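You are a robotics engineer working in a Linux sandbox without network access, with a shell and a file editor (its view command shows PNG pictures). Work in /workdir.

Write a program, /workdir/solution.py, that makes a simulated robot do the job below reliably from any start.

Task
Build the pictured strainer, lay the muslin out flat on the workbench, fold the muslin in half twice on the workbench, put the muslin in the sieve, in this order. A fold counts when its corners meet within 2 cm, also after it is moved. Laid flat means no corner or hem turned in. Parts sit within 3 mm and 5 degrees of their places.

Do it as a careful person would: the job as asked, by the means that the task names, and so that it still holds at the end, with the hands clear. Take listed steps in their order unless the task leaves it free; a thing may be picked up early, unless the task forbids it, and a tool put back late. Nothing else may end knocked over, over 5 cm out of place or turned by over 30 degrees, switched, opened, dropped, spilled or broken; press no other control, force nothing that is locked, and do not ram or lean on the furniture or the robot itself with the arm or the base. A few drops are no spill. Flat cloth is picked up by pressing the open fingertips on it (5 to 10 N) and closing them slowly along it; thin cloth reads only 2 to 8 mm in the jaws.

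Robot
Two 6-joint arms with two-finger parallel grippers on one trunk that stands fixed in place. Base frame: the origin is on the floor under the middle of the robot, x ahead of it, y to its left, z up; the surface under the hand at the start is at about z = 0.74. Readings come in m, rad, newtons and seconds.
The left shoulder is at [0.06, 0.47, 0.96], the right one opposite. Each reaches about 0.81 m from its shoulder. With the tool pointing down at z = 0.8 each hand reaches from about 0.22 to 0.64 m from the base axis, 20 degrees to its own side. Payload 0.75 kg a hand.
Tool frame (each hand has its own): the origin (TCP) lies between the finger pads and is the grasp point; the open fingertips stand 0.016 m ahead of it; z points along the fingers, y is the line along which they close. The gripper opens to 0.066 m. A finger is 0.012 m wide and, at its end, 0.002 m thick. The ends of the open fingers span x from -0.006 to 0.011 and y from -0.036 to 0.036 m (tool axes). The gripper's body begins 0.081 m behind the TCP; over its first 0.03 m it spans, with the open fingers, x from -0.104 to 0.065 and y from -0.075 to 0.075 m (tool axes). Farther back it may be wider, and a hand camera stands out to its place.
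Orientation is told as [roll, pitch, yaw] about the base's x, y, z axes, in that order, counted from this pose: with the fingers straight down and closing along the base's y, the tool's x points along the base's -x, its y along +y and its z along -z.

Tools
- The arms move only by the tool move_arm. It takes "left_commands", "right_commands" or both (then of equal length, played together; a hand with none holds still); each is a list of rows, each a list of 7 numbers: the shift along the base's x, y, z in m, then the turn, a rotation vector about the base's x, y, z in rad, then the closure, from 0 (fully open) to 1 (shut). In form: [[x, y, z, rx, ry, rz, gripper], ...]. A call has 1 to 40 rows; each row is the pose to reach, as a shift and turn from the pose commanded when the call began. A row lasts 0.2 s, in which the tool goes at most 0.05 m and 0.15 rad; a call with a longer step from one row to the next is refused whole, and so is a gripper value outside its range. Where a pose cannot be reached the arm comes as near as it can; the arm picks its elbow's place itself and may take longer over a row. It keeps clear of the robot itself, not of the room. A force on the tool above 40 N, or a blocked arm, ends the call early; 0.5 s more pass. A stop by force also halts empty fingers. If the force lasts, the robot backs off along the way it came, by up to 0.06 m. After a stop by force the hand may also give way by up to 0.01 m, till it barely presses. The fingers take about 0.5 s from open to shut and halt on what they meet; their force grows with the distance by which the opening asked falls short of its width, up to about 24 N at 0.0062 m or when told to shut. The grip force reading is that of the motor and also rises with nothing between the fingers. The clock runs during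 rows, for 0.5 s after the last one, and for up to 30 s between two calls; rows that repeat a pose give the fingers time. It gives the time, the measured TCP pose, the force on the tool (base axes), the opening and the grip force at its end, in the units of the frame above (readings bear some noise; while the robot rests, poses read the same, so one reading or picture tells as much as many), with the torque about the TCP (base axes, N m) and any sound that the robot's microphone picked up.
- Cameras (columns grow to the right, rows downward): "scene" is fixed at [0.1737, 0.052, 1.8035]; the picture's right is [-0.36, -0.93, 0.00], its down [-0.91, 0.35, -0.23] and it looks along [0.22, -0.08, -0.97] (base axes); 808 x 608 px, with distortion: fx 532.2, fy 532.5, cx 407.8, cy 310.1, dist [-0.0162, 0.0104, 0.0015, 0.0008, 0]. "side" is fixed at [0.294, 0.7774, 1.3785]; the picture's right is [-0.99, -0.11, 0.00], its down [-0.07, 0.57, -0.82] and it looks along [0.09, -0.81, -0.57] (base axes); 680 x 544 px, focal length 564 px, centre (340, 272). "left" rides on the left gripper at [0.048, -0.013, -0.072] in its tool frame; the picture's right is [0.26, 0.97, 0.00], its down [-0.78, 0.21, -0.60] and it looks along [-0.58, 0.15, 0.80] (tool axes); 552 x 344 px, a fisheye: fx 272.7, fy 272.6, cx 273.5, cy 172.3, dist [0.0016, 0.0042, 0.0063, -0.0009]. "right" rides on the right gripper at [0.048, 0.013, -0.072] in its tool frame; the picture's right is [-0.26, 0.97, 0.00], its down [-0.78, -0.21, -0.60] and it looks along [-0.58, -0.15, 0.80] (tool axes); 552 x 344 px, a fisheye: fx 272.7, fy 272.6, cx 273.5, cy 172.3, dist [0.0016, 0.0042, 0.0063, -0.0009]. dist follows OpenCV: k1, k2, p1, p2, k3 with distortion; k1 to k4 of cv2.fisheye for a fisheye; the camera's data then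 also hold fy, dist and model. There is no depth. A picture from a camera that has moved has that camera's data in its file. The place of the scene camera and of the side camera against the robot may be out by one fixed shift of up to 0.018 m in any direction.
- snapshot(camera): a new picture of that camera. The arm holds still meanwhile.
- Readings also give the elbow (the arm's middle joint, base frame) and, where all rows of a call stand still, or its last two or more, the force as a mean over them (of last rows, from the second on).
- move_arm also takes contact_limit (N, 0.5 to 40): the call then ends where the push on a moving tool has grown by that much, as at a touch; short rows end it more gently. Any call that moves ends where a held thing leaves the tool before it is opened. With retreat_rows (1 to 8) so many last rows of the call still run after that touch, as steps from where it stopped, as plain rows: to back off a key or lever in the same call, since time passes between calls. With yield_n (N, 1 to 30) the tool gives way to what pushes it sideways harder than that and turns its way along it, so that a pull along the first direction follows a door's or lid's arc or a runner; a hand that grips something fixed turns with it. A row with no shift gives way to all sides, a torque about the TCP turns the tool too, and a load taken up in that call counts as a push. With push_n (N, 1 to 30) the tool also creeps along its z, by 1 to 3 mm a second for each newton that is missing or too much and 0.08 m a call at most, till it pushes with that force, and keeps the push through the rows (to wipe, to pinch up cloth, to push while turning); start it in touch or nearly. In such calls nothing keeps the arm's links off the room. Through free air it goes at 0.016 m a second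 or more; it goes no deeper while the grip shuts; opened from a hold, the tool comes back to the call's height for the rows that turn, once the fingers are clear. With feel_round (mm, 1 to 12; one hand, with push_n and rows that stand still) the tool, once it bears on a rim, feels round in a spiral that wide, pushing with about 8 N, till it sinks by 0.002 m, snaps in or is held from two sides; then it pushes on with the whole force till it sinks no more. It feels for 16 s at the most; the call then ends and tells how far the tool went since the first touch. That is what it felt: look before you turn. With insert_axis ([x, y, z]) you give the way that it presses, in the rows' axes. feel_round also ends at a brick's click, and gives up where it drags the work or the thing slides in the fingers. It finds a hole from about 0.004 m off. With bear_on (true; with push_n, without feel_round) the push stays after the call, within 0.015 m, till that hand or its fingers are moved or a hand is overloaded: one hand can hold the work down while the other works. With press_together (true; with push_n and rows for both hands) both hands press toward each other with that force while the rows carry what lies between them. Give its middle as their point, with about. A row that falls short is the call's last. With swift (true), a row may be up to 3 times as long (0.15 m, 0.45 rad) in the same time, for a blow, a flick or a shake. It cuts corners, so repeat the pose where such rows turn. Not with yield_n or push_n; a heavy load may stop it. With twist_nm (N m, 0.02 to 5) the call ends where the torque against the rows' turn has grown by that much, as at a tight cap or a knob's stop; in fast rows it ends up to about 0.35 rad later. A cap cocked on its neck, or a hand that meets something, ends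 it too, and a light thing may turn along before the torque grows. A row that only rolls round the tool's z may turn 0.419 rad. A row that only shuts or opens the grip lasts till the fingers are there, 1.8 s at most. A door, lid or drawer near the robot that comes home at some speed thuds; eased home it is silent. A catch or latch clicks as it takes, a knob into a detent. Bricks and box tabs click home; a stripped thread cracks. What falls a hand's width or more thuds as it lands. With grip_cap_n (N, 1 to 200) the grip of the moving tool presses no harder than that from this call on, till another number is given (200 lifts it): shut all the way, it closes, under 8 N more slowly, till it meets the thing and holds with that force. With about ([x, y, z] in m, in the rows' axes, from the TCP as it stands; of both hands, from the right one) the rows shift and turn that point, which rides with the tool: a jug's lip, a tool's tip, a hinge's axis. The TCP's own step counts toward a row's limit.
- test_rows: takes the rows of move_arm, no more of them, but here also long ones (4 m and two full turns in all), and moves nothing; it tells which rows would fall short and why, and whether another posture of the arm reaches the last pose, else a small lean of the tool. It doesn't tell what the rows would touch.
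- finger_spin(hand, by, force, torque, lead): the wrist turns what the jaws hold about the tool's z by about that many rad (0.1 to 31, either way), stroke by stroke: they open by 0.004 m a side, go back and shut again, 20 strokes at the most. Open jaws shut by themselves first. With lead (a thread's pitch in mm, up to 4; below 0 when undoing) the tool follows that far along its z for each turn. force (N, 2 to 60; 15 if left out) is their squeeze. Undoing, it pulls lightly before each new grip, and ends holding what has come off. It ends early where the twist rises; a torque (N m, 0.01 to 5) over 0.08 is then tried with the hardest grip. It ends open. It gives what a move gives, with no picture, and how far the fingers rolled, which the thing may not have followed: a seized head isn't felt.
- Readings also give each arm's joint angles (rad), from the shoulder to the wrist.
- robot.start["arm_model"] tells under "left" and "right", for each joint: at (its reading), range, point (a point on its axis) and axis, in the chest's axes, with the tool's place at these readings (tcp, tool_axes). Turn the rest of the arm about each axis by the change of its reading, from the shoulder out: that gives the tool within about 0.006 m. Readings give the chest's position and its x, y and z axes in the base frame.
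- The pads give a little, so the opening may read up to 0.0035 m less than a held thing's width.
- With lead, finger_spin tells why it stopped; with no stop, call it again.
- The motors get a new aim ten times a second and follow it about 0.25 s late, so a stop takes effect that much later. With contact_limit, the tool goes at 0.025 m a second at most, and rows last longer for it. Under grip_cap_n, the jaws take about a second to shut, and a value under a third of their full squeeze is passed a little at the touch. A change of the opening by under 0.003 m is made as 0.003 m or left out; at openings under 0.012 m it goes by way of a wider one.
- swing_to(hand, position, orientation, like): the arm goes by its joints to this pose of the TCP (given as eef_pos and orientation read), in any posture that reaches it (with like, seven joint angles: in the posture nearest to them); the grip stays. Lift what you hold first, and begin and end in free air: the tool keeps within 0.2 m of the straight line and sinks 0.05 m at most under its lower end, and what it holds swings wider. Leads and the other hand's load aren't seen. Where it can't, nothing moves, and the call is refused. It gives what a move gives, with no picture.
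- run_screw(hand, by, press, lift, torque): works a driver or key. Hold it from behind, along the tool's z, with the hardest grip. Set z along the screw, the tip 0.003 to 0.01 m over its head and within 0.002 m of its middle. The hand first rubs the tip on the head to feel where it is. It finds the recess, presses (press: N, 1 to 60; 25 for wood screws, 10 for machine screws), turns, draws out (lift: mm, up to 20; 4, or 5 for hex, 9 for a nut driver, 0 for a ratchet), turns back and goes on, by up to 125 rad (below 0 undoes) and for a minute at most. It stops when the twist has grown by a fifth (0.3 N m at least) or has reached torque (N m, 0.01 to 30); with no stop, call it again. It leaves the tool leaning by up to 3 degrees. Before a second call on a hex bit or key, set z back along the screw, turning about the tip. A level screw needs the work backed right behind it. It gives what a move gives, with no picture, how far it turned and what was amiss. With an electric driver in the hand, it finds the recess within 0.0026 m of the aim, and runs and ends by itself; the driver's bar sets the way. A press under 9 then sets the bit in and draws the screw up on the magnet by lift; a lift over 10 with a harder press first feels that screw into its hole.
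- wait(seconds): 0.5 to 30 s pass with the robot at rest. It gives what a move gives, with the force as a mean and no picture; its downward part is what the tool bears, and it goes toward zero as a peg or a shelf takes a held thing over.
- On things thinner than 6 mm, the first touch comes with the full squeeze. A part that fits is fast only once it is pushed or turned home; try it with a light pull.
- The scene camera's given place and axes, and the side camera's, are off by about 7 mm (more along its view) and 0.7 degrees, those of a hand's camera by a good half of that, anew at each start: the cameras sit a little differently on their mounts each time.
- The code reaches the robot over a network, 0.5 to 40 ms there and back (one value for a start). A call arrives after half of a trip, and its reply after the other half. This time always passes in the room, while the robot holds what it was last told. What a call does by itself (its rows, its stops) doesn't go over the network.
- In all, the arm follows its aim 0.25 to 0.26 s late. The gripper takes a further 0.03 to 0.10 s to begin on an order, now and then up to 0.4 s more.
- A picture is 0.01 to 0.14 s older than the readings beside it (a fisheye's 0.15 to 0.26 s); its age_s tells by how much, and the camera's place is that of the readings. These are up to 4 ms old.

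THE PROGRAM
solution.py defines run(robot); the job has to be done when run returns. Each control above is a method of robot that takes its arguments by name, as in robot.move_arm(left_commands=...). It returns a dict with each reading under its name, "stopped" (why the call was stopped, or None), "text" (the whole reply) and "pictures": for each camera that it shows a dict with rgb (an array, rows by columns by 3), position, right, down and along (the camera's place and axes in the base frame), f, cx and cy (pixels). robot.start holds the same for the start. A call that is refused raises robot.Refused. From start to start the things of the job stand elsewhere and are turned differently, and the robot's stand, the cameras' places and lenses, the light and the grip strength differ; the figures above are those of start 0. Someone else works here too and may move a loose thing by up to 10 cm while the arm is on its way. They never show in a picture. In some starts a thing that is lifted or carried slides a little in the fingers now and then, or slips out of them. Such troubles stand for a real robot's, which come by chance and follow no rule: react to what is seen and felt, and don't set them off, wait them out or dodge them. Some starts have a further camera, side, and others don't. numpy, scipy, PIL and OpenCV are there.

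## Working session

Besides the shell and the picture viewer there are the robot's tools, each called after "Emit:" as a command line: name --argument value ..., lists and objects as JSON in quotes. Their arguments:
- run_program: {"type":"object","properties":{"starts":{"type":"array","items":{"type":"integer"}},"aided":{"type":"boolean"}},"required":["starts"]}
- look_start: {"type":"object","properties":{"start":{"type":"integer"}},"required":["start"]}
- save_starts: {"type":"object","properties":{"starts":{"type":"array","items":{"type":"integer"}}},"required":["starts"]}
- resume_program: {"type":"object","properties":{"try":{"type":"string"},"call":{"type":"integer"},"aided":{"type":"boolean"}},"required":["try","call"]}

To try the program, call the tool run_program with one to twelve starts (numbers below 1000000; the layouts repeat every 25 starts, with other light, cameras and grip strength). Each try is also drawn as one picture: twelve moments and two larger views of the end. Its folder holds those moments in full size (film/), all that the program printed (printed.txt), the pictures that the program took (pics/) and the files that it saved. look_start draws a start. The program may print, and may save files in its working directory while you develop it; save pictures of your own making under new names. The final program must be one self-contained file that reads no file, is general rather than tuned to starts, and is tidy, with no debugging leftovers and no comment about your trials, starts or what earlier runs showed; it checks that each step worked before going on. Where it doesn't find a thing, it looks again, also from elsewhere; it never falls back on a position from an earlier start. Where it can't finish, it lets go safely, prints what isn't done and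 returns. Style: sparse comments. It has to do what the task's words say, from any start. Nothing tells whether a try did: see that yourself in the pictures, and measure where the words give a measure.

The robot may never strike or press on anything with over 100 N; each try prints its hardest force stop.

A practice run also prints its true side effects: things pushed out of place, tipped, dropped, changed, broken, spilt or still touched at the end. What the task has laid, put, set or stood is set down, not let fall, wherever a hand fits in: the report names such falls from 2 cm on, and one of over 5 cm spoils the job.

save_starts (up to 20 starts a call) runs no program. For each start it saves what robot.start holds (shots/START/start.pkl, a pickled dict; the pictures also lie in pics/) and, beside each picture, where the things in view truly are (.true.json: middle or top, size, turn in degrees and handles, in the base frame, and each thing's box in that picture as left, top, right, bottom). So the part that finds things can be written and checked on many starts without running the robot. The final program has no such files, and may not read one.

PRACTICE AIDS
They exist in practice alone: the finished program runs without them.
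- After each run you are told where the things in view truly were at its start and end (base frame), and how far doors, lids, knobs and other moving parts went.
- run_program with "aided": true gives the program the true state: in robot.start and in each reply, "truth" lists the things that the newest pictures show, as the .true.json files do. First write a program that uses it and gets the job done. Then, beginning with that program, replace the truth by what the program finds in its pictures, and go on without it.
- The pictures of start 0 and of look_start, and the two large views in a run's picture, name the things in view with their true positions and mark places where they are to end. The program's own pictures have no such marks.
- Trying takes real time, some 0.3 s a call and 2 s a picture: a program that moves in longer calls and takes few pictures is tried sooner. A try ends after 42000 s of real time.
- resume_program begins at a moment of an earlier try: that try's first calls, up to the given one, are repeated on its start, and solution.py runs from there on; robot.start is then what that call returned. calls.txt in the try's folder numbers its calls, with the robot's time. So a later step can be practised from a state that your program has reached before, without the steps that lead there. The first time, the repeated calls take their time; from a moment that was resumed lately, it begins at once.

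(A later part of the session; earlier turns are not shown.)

View /workdir/v/a.png

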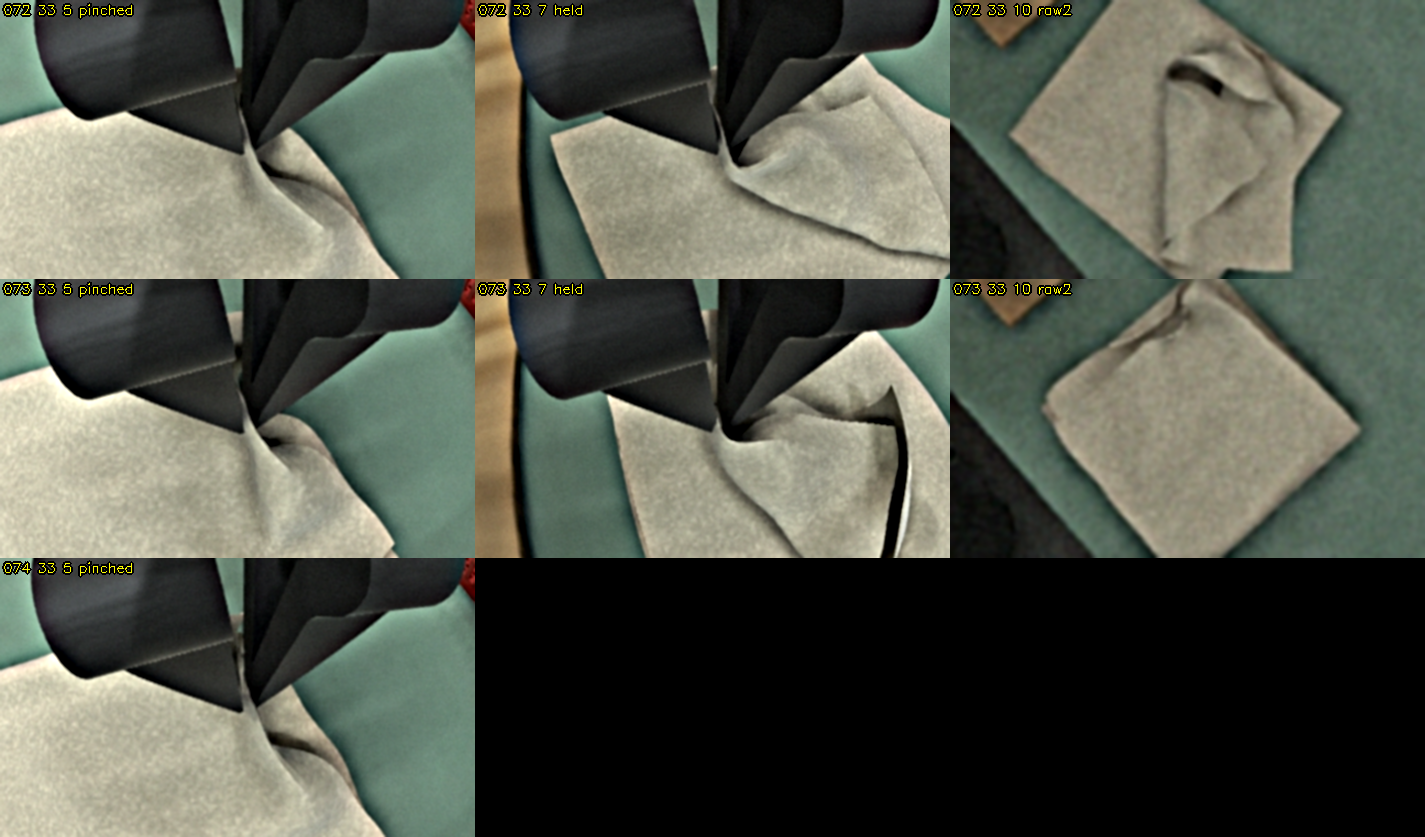

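```bash
cd /workdir && wc src/*.py && cat src/fold.py
```

```text
   307   2239  16344 src/arm.py
    62    333   2808 src/arm0.py
   162    601   4755 src/base.py
   422   2833  22680 src/build.py
   124    782   6069 src/calib.py
   154   1042   7872 src/cloth.py
   173    518   9539 src/dev.py
   177   1094   7752 src/edges.py
    34     40   1518 src/exp1.py
    33     62   1485 src/exp10.py
    16     34    757 src/exp11.py
    67    197   3778 src/exp12.py
    31     83   1799 src/exp13.py
    25     46    939 src/exp14.py
    68    137   3780 src/exp15.py
    85    265   5599 src/exp16.py
     5      5    204 src/exp17.py
    26     53   1098 src/exp18.py
    27     58   2174 src/exp19.py
    24     44   1114 src/exp2.py
    16     37    902 src/exp20.py
    14     31    799 src/exp21.py
    30     67   1461 src/exp22.py
    13     23    678 src/exp23.py
    27     61   1433 src/exp24.py
    34     81   2196 src/exp25.py
    10     25    542 src/exp26.py
    31     86   2035 src/exp27.py
    26     57   1373 src/exp28.py
    14     20    525 src/exp29.py
    18     27   1063 src/exp3.py
    11     32    619 src/exp30.py
    34    164   2294 src/exp31.py
    16     29    812 src/exp4.py
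    13     16    252 src/exp5.py
    20     38   1017 src/exp6.py
     9      8    276 src/exp7.py
    67    126   2859 src/exp8.py
    37     47   1663 src/exp9.py
   740   5659  45670 src/fold.py
   464   3531  27770 src/fold_gather.py
   192   1487  11684 src/fold_old.py
   521   4055  31948 src/fold_roll.py
    54    252   2323 src/job.py
    19     62    597 src/main.py
   192   1312   9567 src/parts.py
   171   1282   9564 src/reach.py
  4815  29081 263986 total


class Slip(Exception):
    pass


class Pinch:
    """Where the fingertips press, counted from the hem inward; how much lower the outer one stands; the force; the inner one's share of the closing."""

    def __init__(self, outer, inner, lower, force=7.0, share=0.0):
        self.inner, self.gap, self.rock, self.force, self.share = inner, inner - outer, -lower / (inner - outer), force, share


AT_HEM = [Pinch(-0.006, 0.024, 0.0006), Pinch(-0.007, 0.028, 0.0013), Pinch(-0.009, 0.038, 0.002)]
TOP_LAYER = [Pinch(0.01, depth, 0.0, 7.0, 0.5) for depth in (0.038, 0.044, 0.054)]
BOTH_LAYERS = [Pinch(-0.004, depth, 0.0003, 12.0) for depth in (0.034, 0.042)]
GYRATION = 0.146
WIPES = [Pinch(depth - 0.064, depth, -0.004, 5.0) for depth in (0.108, 0.08, 0.058)]


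class Grip:
    """How a hand pinched the cloth: where, its lean, and its closing line's skew to the normal of the held edge."""

    def __init__(self, arm, T, p, e, normal):
        (yaw, tilt), bearing = yaw_and_tilt(T), arm.bearing(p)
        self.p, self.e, self.normal = p, e, normal
        self.skew = wrap(heading(e) - heading(normal))
        self.yaw, self.lean, self.rock = bearing + wrap(yaw - bearing) - self.skew, tilt @ toward(yaw), tilt @ toward(yaw + np.pi / 2)

    def face(self, normal):
        self.yaw, self.normal = self.yaw + wrap(heading(normal) - heading(self.normal)), normal

    def attitude(self, way=None):
        """Yaw and tilt that leave the cloth untwisted while it hangs, or while it runs from the fingers along a way."""
        if way is None:
            return self.yaw, self.lean * toward(self.yaw) + np.clip(self.skew, -1.2, 1.2) * turned(self.normal, np.pi / 2)
        skew = self.skew * np.sign(way @ self.normal)
        self.e = turned(way, np.clip(skew, -0.5, 0.5))
        return self.yaw + skew, turned(np.array([self.lean, self.rock]), self.yaw + skew)


class Scoop:
    """A hand slanting along the bench's edge, so that its lower finger can dip beside it and pass under a jutting corner.

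    The wrist may be nearly straight in this stance, so its joints are held still."""
    BITE, DROOP, STACK, ASKEW = 0.026, 0.009, 0.015, 0.35
    FINGER = np.array([[x * (0.0065 + 0.42 * back), y * (0.002 + 0.28 * back), -back] for x in (-1, 1) for y in (0, 1) for back in np.arange(0, 0.06, 0.002)])

    def __init__(self, arm, place, ahead, yaw, slant, roll):
        R = spin(2, yaw) @ spin(1, roll) @ rot([-slant, 0, 0]) @ DOWN
        self.arm, self.R, self.dip = arm, spin(2, heading(ahead)) @ R, min(-GAPE * R[2, 1] - self.STACK, self.DROOP - self.BITE * R[2, 2])
        finger, bite = self.FINGER @ R.T, (self.DROOP - self.dip) / R[2, 2]
        self.out, self.under = finger[finger[:, 2] < self.dip, 0].max() + 0.002, 0.012 + self.dip * R[1, 2] / R[2, 2]
        self.jut = 0.032 + 0.6 * max(self.out - 0.015, 0)
        self.q = arm.ik(self.placed(self.R, place - self.out * ahead, -self.dip))
        self.cost = 0.3 * self.out + 0.6 * max(self.out - 0.015, 0) - bite + 0.01 * (roll + abs(yaw - 0.6) - slant)
        self.angles = np.round([yaw, slant, roll], 2)

    @staticmethod
    def placed(R, xy, height, opening=GAPE):
        return frame(R, at(xy, BENCH + height) - R @ [0, opening / 2, TIP])

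    def pose(self, xy, height, opening=GAPE, eased=0.0):
        """The hand's pose with its lower fingertip at a place; as eased goes to 1 the wrist goes over into a well bent posture."""
        q = self.q.copy()
        roll, pitch = np.interp(eased, [0, 0.3, 1], [q[3], q[3], 0]), np.interp(eased, [0, 0.3, 1], [q[4], max(q[4], 0.25), 0.5])
        q[3:] = roll, pitch, q[3] + q[5] - roll
        for _ in range(10):
            q[:3] = (q + self.arm.ik(self.placed(self.arm.fk(q)[:3, :3], xy, height, opening)))[:3] / 2
        return self.arm.fk(q)

    def way_out(self, start, end, opening=GAPE):
        return [self.pose(p[:2], p[2], opening, t) for p, t in zip(np.linspace(start, end, 11), np.linspace(0, 1, 11))]


class Bench:
    """The free part of the bench: finds the muslin on it, and pinches, leads, drags and smooths it."""
    NEAR, FAR, EDGE, END = -0.232, 0.17, -0.12, -0.55
    BRINK = -0.241

    def __init__(self, job):
        self.job, self.rig = job, job.rig
        self.left, self.right = job.rig.arms
        self.bench = job.board @ inv(BOARD_FROM_STAND)
        self.ahead, self.leftward = self.bench[:2, 0], self.bench[:2, 1]
        self.plan = Plan(self.bench[:2, 3] + [-0.34, -0.66], self.bench[:2, 3] + [0.28, -0.02], 0.001)
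        u, w = self.local(self.plan.grid()).transpose(2, 0, 1)
        self.zone = (u > self.NEAR) & (u < self.FAR) & (w < self.EDGE) & (w > self.END)
        self.hands = Hands(self.rig, self.obstacles())
        self.home, self.grips = self.choose_home(), {}

    def world(self, uw):
        return apply(self.bench, at(uw, 0.0))[..., :2]

    def local(self, xy):
        return apply(inv(self.bench), at(xy, 0.0))[..., :2]

    def strainer(self):
        tall = SEAT - BOARD + SIEVE_TALL
        points = [square(SIEVE, z, STEP, n=16).points for z in (tall, tall - 0.024, tall - 0.048, 0.02)]
        points += [[[a * 0.1, b * 0.1, z] for a, b in CORNERS for z in np.arange(0.03, 0.11, 0.015)]]
        return apply(self.job.stand, np.vstack(points))

    def obstacles(self):
        around = [np.linspace([self.NEAR, self.END, 0.045], [self.FAR, self.END, 0.045], 30), np.linspace([-0.18, -0.06, 0.012], [-0.18, 0.18, 0.012], 16)]
        around += [np.linspace([self.FAR + 0.02 + 0.3 * z, self.END, z], [self.FAR + 0.02 + 0.3 * z, 0.1, z], 40) for z in (0.05, 0.12, 0.19, 0.26)]
        return np.vstack([self.strainer(), apply(self.bench, np.vstack(around))])

    def choose_home(self):
        """Where the muslin's near left corner is to lie, so that both hands get to their places and the scene camera sees all of it."""
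        u, w = np.meshgrid(np.arange(self.NEAR + 0.016, -0.16, 0.004), np.arange(self.END + SIDE + 0.04, self.EDGE - 0.02, 0.004))
        A = self.world(np.stack([u, w], -1).reshape(-1, 2))
        needs = (self.left, 0, 0.68), (self.left, SIDE * self.ahead, 0.775), (self.right, SIDE * self.ahead, 0.69)
        spare = np.min([reach - norm(A + d - arm.shoulder[:2]) for arm, d, reach in needs], 0)
        eye, top = self.rig.scene_pose[:3, 3], self.strainer()
        shadow = self.local(eye + (top - eye) * (BENCH - eye[2]) / (top - eye)[:, 2:])[:, 1].min()
        return A[np.argmax(np.minimum(spare, 0) - 0.1 * norm(A - self.world([-0.19, -0.18])) - np.maximum(0.25 - A[:, 0], 0)
                           - 0.3 * np.clip(w.ravel() + 0.015 - shadow, 0, 0.03))]

    def follow_strainer(self):
        sieve, seen = find_sieve(self.rig.look(None, 'strainer'), SEAT)
        print('strainer', round(seen, 2), mm(self.local(sieve[:2, 3])), round(np.degrees(flat(sieve)[2] - flat(self.bench)[2])))
        if seen > 0.4:
            self.job.stand = level(flat(sieve), BOARD)
            self.hands.obstacles = self.obstacles()

    def make_room(self):
        """Pushes the strainer a little back on its board, by the socket of its near right leg, if the left hand has to lean past it."""
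        arm, stand = self.right, self.job.stand
        way = unit(stand[:3, 0] + stand[:3, 1])
        length = min((0.048 - self.local(stand[:2, 3])[0]) / (way[:2] @ self.ahead), 0.1)
        if length > 0.015 and norm(self.home + 0.15 * self.ahead - self.left.shoulder[:2]) > 0.685:
            socket = apply(stand, [-SOCKET, -SOCKET, 0.02]) - 0.0135 * way
            path = [arm.hold(socket + d * way + z * UP, lean=lean) for d, z, lean in ((-0.06, 0.22, 0.3), (-0.04, 0.12, 0.97), (-0.02, 0.03, 0.97), (-0.012, 0, 0.97))]
            self.rig.go(arm, *path, grip=1 - 0.02 / GAPE)
            self.rig.go(arm, arm.hold(socket + length * way, lean=0.97), step=0.006, gain=0)
            self.rig.go(arm, *path[::-1], self.job.rest(arm))
            self.follow_strainer()
            self.home = self.choose_home()

    def silhouette(self, view, height):
        clear = creamy(view) * (1 - cover(view, self.strainer()))
        mask = largest((self.plan.draw(view, BENCH + height, clear) > 0.5) & self.zone)
        bare = self.plan.draw(view, BENCH + height, green(view))
        return Patch(self.plan, mask, np.maximum(bare, ~self.zone)) if mask is not None and mask.sum() > 2000 else None

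    def see(self, tag='', height=0.003):
        """The muslin from the scene camera, or from the right hand's if something hides a part of it."""
        patch = self.silhouette(self.rig.look(None, tag), height)
        if patch is None or np.sum(~patch.free) > 30:
            middle = self.home + SIDE / 2 * (self.ahead - self.leftward)
            self.rig.go(self.right, peer(self.right, at(middle - 0.1 * toward(self.right.bearing(middle)), BENCH + 0.47), at(middle, BENCH)), step=0.048, grip=0.0)
            patch = self.silhouette(self.rig.look(self.right, 'overview'), height) or patch
        if patch is None:
            raise Failure('the muslin is not on the free part of the bench')
        return patch

    def close_up(self, arm, xy, tag='above'):
        view, plan = self.rig.look(arm, tag), Plan(xy - 0.06, xy + 0.06, 0.0005)
        cloth, bare = (plan.draw(view, BENCH + 0.002, layer * (1 - fingers(view))) for layer in (creamy(view), green(view)))
        mask = largest((cloth > 0.5) & (self.local(plan.grid())[..., 0] > self.BRINK + 0.004))
        return Patch(plan, mask, bare) if mask is not None and mask.sum() > 400 else None

    @staticmethod
    def cleared(view, places):
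        """Whether no cloth is left on a grid of places."""
        pixels = view.project(at(places, BENCH + 0.002))
        print('  left behind', round(sample(creamy(view), pixels).mean(), 2), round(sample(green(view), pixels).mean(), 2))
        return sample(creamy(view) - green(view), pixels).mean() < 0.1

    def wish(self, arm, xy, height, yaw=None, lean=0.25, **options):
        """Fingertips over a place, leaning a little away from the other hand."""
        yaw = arm.bearing(xy) if yaw is None else yaw
        return Wish(at(xy, BENCH + height), yaw, lean * np.cos(yaw - self.facing(arm, xy)) * toward(yaw), **options)

    def facing(self, arm, xy):
        return heading(toward(arm.bearing(xy)) - 0.5 * arm.side * self.leftward)

    def visit(self, poses, height=0.07, **options):
        """Takes empty hands to poses, over the top of whatever is in the way."""
        routes = {}
        for arm, T in poses.items():
            a, b = arm.tip, tip_of(T)
            path = self.local(a + np.linspace(0, 1, 20)[:, None] * (b - a))
            z = BENCH + (0.22 if np.any((path[:, 1] > -0.15) & (path[:, 0] > -0.2)) else height) * (norm((b - a)[:2]) > 0.06)
            routes[arm] = [at(a, max(a[2], z)), at(b, max(b[2], z))], T
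        return self.hands.travel(routes, 0.048, **options)

    def withdraw(self, *arms):
        spots = {self.left: self.world([-0.25, 0.11]), self.right: self.world([-0.15, -0.58])}
        poses = self.hands.stances({arm: self.wish(arm, spots[arm], 0.25) for arm in arms or self.rig.arms})
        self.visit(poses, 0.1, grip=0.2)
        for arm, T in poses.items():
            if not arm.synced:
                self.rig.swing(arm, T)

    def aim(self, T, corner, depth):
        """T shifted to where the inner finger is to press near a corner, and the closing line into the cloth."""
        e = T[:2, 1] * np.sign(T[:2, 1] @ corner.inward + 1e-9)
        return shifted(T, at(corner.p + depth * unit(corner.inward + e) - tip_of(T)[:2], 0.0)), at(e, 0.0)

    def grasps(self, corners, how):
        def work(T, corner):
            T, e = self.aim(T, corner, depth)
            return [shifted(rocked(T, e, how.rock), -d * e) for d in (how.gap / 2, how.share * how.gap)]

        wishes, depth = {}, how.inner
        for arm, c in corners.items():
            turn = np.clip(c.slant, -0.7, 0.7)
            p, facing = c.p + 0.7 * depth * turned(c.inward, turn / 2), self.facing(arm, c.p)
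            yaw = facing + wrap(heading(c.inward) + turn - np.pi / 2 - facing, np.pi)
            wishes[arm] = self.wish(arm, p, 0, yaw, 0.0, level=True, turns=(-1.05 - turn, 1.05 - turn), flip=True, work=lambda T, c=c: work(T, c))
        return {arm: self.aim(T, corners[arm], depth) for arm, T in self.hands.stances(wishes, True).items()}

    def can_pinch(self, corners, how=AT_HEM[0]):
        try:
            return bool(self.grasps(corners, how))
        except Failure:
            return False

    def stroke(self, grasps, how, gaps, lift):
        """Presses the fingertips down while they shut or open through these gaps, one of them staying where it is."""
        gaps = np.r_[[gaps[0]] * 2, gaps, [gaps[-1]] * 3]
        poses = {arm: [shifted(rocked(T, e, how.rock), (g / 2 + how.share * (how.gap - g)) * (how.rock * UP - e)) for g in gaps] for arm, (T, e) in grasps.items()}
        self.rig.move({arm: [shifted(way[0], z * UP) for z in (0.02, 0.005)] for arm, way in poses.items()}, 0.02, grip=1 - gaps[0] / GAPE)
        push = np.r_[0, 0.5, np.ones(len(gaps) - 3), 0.3][:, None] * -how.force * UP
        self.rig.play(poses, {arm: 1 - gaps / GAPE for arm in poses}, {arm: push for arm in poses}, dogged=True)
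        self.rig.move({arm: [shifted(way[-1], lift * UP)] for arm, way in poses.items()}, 0.014, dogged=True, gain=0)

    def pinch(self, corners, how, box):
< truncated lines 280-553 >
...0.016])
        for k in range(5):
            self.drape({arm: at(self.home - runs[arm] * self.leftward, h) for arm, h in zip(self.rig.arms, heights)})
            patch = self.silhouette(self.rig.look(None, 'half'), 0.003)
            if patch is None:
                raise Slip
            hem = patch.align(goal, 0.04, 0.04, (3, 0, 1))
            tips = [patch.confirm(Corner(p, unit(self.ahead - arm.side * self.leftward)), 0.03) for arm, p in zip(self.rig.arms, hem)]
            flaws = patch.flaws(hem + [[0], [0], [0.1], [0.1]] * unit(hem[3] - hem[0]), 0.07)[:2]
            leads = ([tip.p for tip in tips] - goal[:2]) @ self.ahead
            dev_half(self, tips, flaws, leads)
            if max(flaws.max(), np.ptp(leads), -leads.min(), self.local(tips[0].p)[1] - self.EDGE + 0.017) < 0.014 + 0.002 * k:
                break
            heights -= np.clip(0.6 * leads, -0.02, 0.02)
        return dict(zip(self.rig.arms, tips)), unit(hem[[1, 3]] - hem[0])

    def first_fold(self, corners, box):
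        """Lifts the near edge, lays the lower half of the cloth down and sets the held corners on its corners."""
        self.take_edge(corners, box)
        runs, width = {arm: (grip.p - box[0]) @ unit(box[1] - box[0]) for arm, grip in self.grips.items()}, norm(box[1] - box[0])
        tips, axes = self.lay_half(runs, width)
        insets = {self.left: [runs[self.left] / 2 + 0.004, 0.015] @ axes, self.right: [(runs[self.right] - width) / 2 + 0.001, 0.018] @ axes}
        for d, h, reach in (0.036, 0.036, 0.025), (0.014, 0.01, 0.02), (0, 0, 0):
            self.draw({arm: at(tip.p + insets[arm], 0.012) for arm, tip in tips.items()}, axes[1], [(d, h)], axes[1], 0.01 + 0.4 * d)
            for arm, tip in tips.items() if reach else ():
                near = self.close_up(arm, tip.p + 0.02 * tip.inward, 'land')
                tips[arm] = near.confirm(tip, reach) if near else tip
                print('  land', tips[arm] is not tip and mm((tips[arm].p - tip.p) @ self.bench[:2, :2]))
        dev_held(self)
        self.release(self.left, self.right)
        dev_tips(self, 'raw1')
        self.withdraw()

    def folded(self, width):
        """The cloth's silhouette and box, if it lies folded to this width."""
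        patch = self.see('folded', 0.005)
        box = patch.quad(self.leftward - self.ahead)
        misfit = norm(np.roll(box, -1, 0) - box) - [width, SIDE / 2] * 2
        print('  folded', mm(misfit), mm(patch.flaws(box)), mm([patch.bluntness(tip) for tip in patch.tips(box)]))
        if np.abs(misfit).max() > 0.025:
            raise Slip
        return patch, box

    def second_fold(self):
        """Lays the right end of the strip over on its left end."""
        arm = self.right
        for ways in (BOTH_LAYERS, BOTH_LAYERS[1:], BOTH_LAYERS[1:]):
            patch, box = self.folded(SIDE)
            along, normal = unit(box[1] - box[0]), turned(unit(box[2] - box[1]), np.pi / 2)
            self.take({arm: patch.tip(box[1] + 0.064 * unit(box[2] - box[1]), normal)}, ways, box)
            p = self.grips[arm].p
            self.draw({arm: at(p, 0.0)}, -along, [(0.05, 0.048), (0.1, 0.042), (0.135, 0.032)], along, 0.015)
            view = self.rig.look(None, 'half')
            if self.cleared(view, box[1] + np.mgrid[0.01:0.04:0.002, 0.005:0.08:0.002].T @ unit(box[[0, 2]] - box[1])):
                break
            self.draw({arm: at(p, 0.0)}, -along, [(0.1, 0.042), (0.05, 0.048), (0, 0.012)], along, 0.015)
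            self.put_down()
        else:
            raise Slip
        spot = ((box[1] - p) @ along + 0.009) * along + cross(along, p - box[1]) * unit(box[3] - box[0])
        seen, stub = self.silhouette(view, 0.003), box[[0, 0, 3, 3]] + [[0], [0.1], [0.1], [0]] * along
        stub = seen.align(stub, 0.025, 0.04, (2, 3, 0)) if seen else stub
        print('  stub', mm(self.local(stub[0]) - self.local(box[0])))
        for d, h in (0.04, 0.016), (0.012, 0.014), (0, 0.012), (0, 0):
            self.draw({arm: at(stub[0] + spot, 0.02)}, along, [(d, h)], along, 0.01 + 0.4 * d)
            near = h and self.close_up(arm, stub[0] + spot, 'land')
            stub = near.align(stub, 0.015) if near else stub
        dev_tips(self, 'held2')
        self.release(arm)
        dev_tips(self, 'raw2')
        self.smooth_packet(stub[[0, 0, 3, 3]] + [[0], [SIDE / 2], [SIDE / 2], [0]] * unit(stub[1] - stub[0]))

    def smooth_packet(self, box):
        """Strokes the upper half out to its two loose corners; one that is flipped back shows by its shadow."""
        for k in range(4):
            self.withdraw(self.right)
            view = self.rig.look(None, 'packet')
            patch = self.silhouette(view, 0.005)
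            box = patch.align(box, 0.02, 0.05) if patch else box
            along, away = axes = unit(box[[1, 3]] - box[0])
            places = box[0] + np.mgrid[0:SIDE / 2:0.001, 0:SIDE / 2:0.001].T @ axes
            light = ndimage.gaussian_filter(sample(np.float32(view.rgb).mean(-1), view.project(at(places, BENCH + 0.006))), 1.5)
            shade = (light < 0.92 * ndimage.grey_closing(light, 21))[:, 22:110]
            near, far = shade[16:60].sum() > 300, shade[70:122].sum() > 350
            print('  shade', shade[16:60].sum(), shade[70:122].sum(), '#', view.number)
            if k == 3 or (k and not near and not far):
                break
            if far:
                self.wipe(Corner(box[3], turned(-away, 0.55)), WIPES)
            if near or not k:
                self.wipe(Corner(box[0] + 0.008 * away, turned(along, 0.45)), WIPES[0 if k else 1:])

    def wipe(self, corner, strokes):
        """Pins the cloth with one finger and strokes it toward a corner with the other."""
        for how in [how for how in strokes if self.can_pinch({self.right: corner}, how)]:
            grasps = self.grasps({self.right: corner}, how)
            self.visit({arm: shifted(T, 0.045 * UP) for arm, (T, e) in grasps.items()}, grip=0.8)
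            self.stroke(grasps, how, np.linspace(0.013, how.gap, 7), 0.045)

    def plan_scoop(self, w):
        """The best way to scoop under a hem that crosses the bench's edge at w."""
        arm, angles = self.left, np.mgrid[0.1:0.91:0.1, 0.52:0.95:0.07, 0:0.65:0.08].reshape(3, -1).T
        scoops = sorted((Scoop(arm, self.world([self.BRINK, w - 0.01]), self.ahead, *a) for a in angles), key=lambda scoop: scoop.cost)
        for spare, scoop in itertools.product((0.003, -0.002, -0.007), scoops):
            outer, inner = self.world([[self.BRINK - scoop.out - spare, w + d] for d in (0.016, -scoop.under)])
            poses = scoop.way_out(*self.lookout(w))[::-1]
            poses += [scoop.pose(outer, -scoop.dip), scoop.pose(inner, -scoop.dip), scoop.pose(inner - 0.01 * self.leftward, 0.006, 0)]
            body = np.vstack([apply(T, HAND_CORNERS[16:]) for T in poses[-3:]])
            if (body[:, 0].min() > 0.11 and np.all((body[:, 2] > BENCH + 0.011) | (self.local(body)[:, 0] < self.BRINK - 0.012))
                    and np.all(scoop.q - arm.errors > LOW + 0.05) and scoop.q[3] + scoop.q[5] < 0
                    and min(gap_to(T, self.hands.obstacles) for T in poses) > 0.002 and dev_count() and self.rig.allows(arm, poses)):
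                print('  stance', spare, scoop.angles, mm([scoop.out, scoop.dip, scoop.under]), scoop.q[3:].round(2), DEV.pop('count', 0))
                return scoop
        raise Failure('there is no room to pick the folded muslin up')

    def lookout(self, w):
        """Where the left hand sees the bench's edge at w from, and a place above that."""
        return at(self.world([self.BRINK - 0.006, w + 0.05]), 0.03), at(self.world([self.BRINK + 0.015, w + 0.03]), 0.1)

    def see_brink(self, w):
        """Where the left hand's camera has a hem that crosses the bench's edge near w."""
        view, (u, v) = self.rig.look(self.left, 'brink'), np.mgrid[0.002:0.008:0.0005, 0.03:-0.06:-0.0005]
        cloth = sample(np.float32(creamy(view)), view.project(at(self.world(np.stack([self.BRINK + u, w + v], -1)), BENCH + 0.001)))
        hem = np.argmax(np.cumsum(0.5 - cloth.mean(0)))
        print('  brink', mm(v[0, hem]), '#', view.number)
        return np.array([self.BRINK, w + v[0, hem]]) if 16 < hem < 110 else None

    def jut(self, box, goal):
        """Slides the packet till its loose corners jut over the bench's edge, pressing so far off its middle that they come to lead."""
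        for _ in range(4):
            turn = wrap(Scoop.ASKEW + heading(self.ahead - self.leftward) - heading(box[2] - box[0]))
            turn = np.clip(turn, *np.array([-8, 8]) * norm(goal - box[0]))
            moved = self.shove(box.mean(0), (SIDE / 2) ** 2, goal - turned(box[0] - box.mean(0), turn) - box.mean(0), turn, 0.015)
            self.withdraw(self.right)
            patch, box = self.silhouette(self.rig.look(None, 'jut'), 0.005), moved(box)
            for reach in (0.025, 0.01) if patch else ():
                box = patch.align(box, reach, 0.1, (1, 2, 3))
            dev_jut(self, box[0], goal, box)
            if np.all(np.abs(self.local(box[0]) - self.local(goal)) < [0.004, 0.01]):
                break
        return box

    def pick_up(self):
        w = min(self.local(self.home)[1], self.EDGE - 0.048)
        scoop = self.plan_scoop(w)
        for _ in range(3):
            patch, box = self.folded(SIDE / 2)
            box = self.jut(patch.align(box, 0.01, 0.1, (1, 2, 3)), self.world([self.BRINK - scoop.jut, w - scoop.jut * scoop.ASKEW]))
            way_out = scoop.way_out(*self.lookout(w))
            self.visit({self.left: way_out[-1]}, grip=0.0)
            self.rig.play({self.left: way_out[::-1]})
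            spot = self.see_brink(w)
            if spot is not None and self.scoop(scoop, spot, unit(box[2] - box[0])):
                return
            self.rig.play({self.left: way_out})
            self.withdraw(self.left)
            self.slide([box.mean(0) + d * self.ahead for d in (0.015, 0.085)])
            self.withdraw(self.right)
            dev_tips(self, 'back')
        raise Slip

    def scoop(self, scoop, spot, inward):
        """Takes the four loose corners by their faces, with one finger passing under them; lets go again unless it has them all."""
        arm, out, dip, under = self.left, scoop.out, scoop.dip, scoop.under
        track = [(out, -0.03, 0.015, GAPE)] + [(out, -0.012, h, GAPE) for h in (0.003, -0.012, -dip)]
        track += [(out - 0.005, d, -dip, GAPE) for d in np.linspace(-0.003, under, 3)]
        track += [(out - 0.005 * (1 - t), under + 0.01 * t, (dip + 0.009) * t - dip, GAPE - 0.034 * t) for t in np.linspace(0, 1, 6)]
        track += [(*track[-1][:3], gap) for gap in (0.026, 0.02, 0.013, 0.006, 0, 0, 0)]
        poses = [scoop.pose(self.world(spot - [u, d]), h, gap) for u, d, h, gap in track]
        self.rig.play({arm: poses[:7]}, gain=0, dogged=True)
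        dev_low(self, spot)
        self.rig.play({arm: poses[7:]}, {arm: [1 - row[3] / GAPE for row in track[7:]]}, gain=0, dogged=True)
        dev_scooped(self)
        self.grips[arm] = grip = Grip(arm, arm.pose, arm.tip[:2], -unit(arm.pose[:2, 1]), inward)
        lift = [scoop.pose(grip.p + t * t * 0.04 * inward, 0.009 + t * 0.041, 0.0) for t in (0.25, 0.5, 0.75, 1)]
        self.rig.play({arm: lift + lift[-1:]}, gain=0, dogged=True)
        if self.holds(arm) and self.cleared(self.rig.look(arm, 'lifted'), self.world(spot + np.mgrid[0.003:0.013:0.001, -0.035:-0.005:0.001].T)):
            self.rig.play({arm: scoop.way_out(at(grip.p + 0.04 * inward, 0.05), at(grip.p + 0.05 * inward, 0.13), 0.0)})
            return True
        self.rig.play({arm: lift[::-1] + poses[-1:]}, gain=0, dogged=True)
        self.rig.play({arm: [poses[k] for k in (12, 12, 11, 1, 0)]}, {arm: [0.3] * 5}, gain=0, dogged=True)
        return False

    def carry(self):
        """Lifts the packet by its loose corners and lays it in the sieve, with the hand slanting as it did when it took them."""
        arm, length, mesh = self.left, SIDE / np.sqrt(2) - 0.028, SEAT + MESH - BENCH
        way = unit(self.ahead - self.leftward)
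        way = max(unit(np.array(CORNERS) @ self.job.stand[:2, :2].T), key=lambda d: d @ way)
        self.draw({arm: at(arm.tip, 0.0)}, way, [(0.01, length), (0, mesh + length + 0.06)], None, 0.025)
        dev_tips(self, 'up')
        self.grips[arm].face(way)
        end = at(self.job.stand[:2, 3] - (length / 2 - 0.026) * way - 0.006 * turned(way, np.pi / 2) - 0.01 * self.leftward, mesh)
        self.draw({arm: end}, way, [(length + 0.012, length + 0.06), (length + 0.012, length + 0.02)])
        side(self.rig, 'hang')
        self.draw({arm: end}, way, [(length + 0.008, length), (length - 0.02, length - 0.012), (0.35 * length, 0.5 * length), (0.008, 0.035)], way, 0.02)
        e, down = at(-unit(arm.pose[:2, 1]), 0.0), end + (BENCH + 0.01) * UP - arm.tip
        T = shifted(rocked(arm.pose, e, np.arcsin(-arm.pose[2, 1]) - 0.6), down)
        self.rig.go(arm, T, step=0.012)
        self.rig.look(arm, 'laid')
        dev_tips(self, 'down')
        track = np.array([(0, 0), (0, 0), (10, 2), (22, 8), (32, 18), (36, 50)]) / 1000
        self.rig.play({arm: [shifted(T, h * UP - d * e - 0.01 * T[:3, 1]) for d, h in track]}, {arm: [1 - 0.02 / GAPE] * len(track)}, gain=0, dogged=True)

    def in_sieve(self):
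        """Whether the packet lies inside the sieve's rim, still folded."""
        view = self.rig.look(None, 'final')
        grid = np.mgrid[-0.13:0.13:0.001, -0.13:0.13:0.001].T
        mask = largest(sample(creamy(view), view.project(at(apply(self.job.stand, at(grid, 0.0)), SEAT + MESH + 0.01))) * (np.abs(grid).max(-1) < SIEVE) > 0.5)
        print('  in sieve', mask is not None and (round(mask.sum() * 4e-6 / SIDE ** 2, 2), np.sum(mask & (np.abs(grid).max(-1) > SIEVE - 0.002))))
        return mask is not None and 0.8 < mask.sum() * 4e-6 / SIDE ** 2 < 1.2 and np.sum(mask & (np.abs(grid).max(-1) > SIEVE - 0.002)) < 60

    def work(self):
        """Flattens, folds and stows the muslin, and begins again wherever it has come undone."""
        self.make_room()
        self.withdraw()
        first = 1, AT_HEM
        for _ in range(6):
            try:
                self.job.done = 1
                corners, box = self.flatten(first)
                self.job.done, first = 2, (1, TOP_LAYER)
                self.first_fold(corners, box)
                self.second_fold()
                dev_tips(self, 'fold2')
                self.job.done, first = 3, (0, TOP_LAYER)
                self.pick_up()
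                self.carry()
                self.withdraw()
                dev_tips(self, 'end')
                if self.in_sieve():
                    return
                raise Failure('the muslin does not lie folded in the sieve')
            except Slip as slip:
                failed(slip)
                self.put_down()
                self.follow_strainer()
        raise Failure('the muslin keeps coming undone')
```

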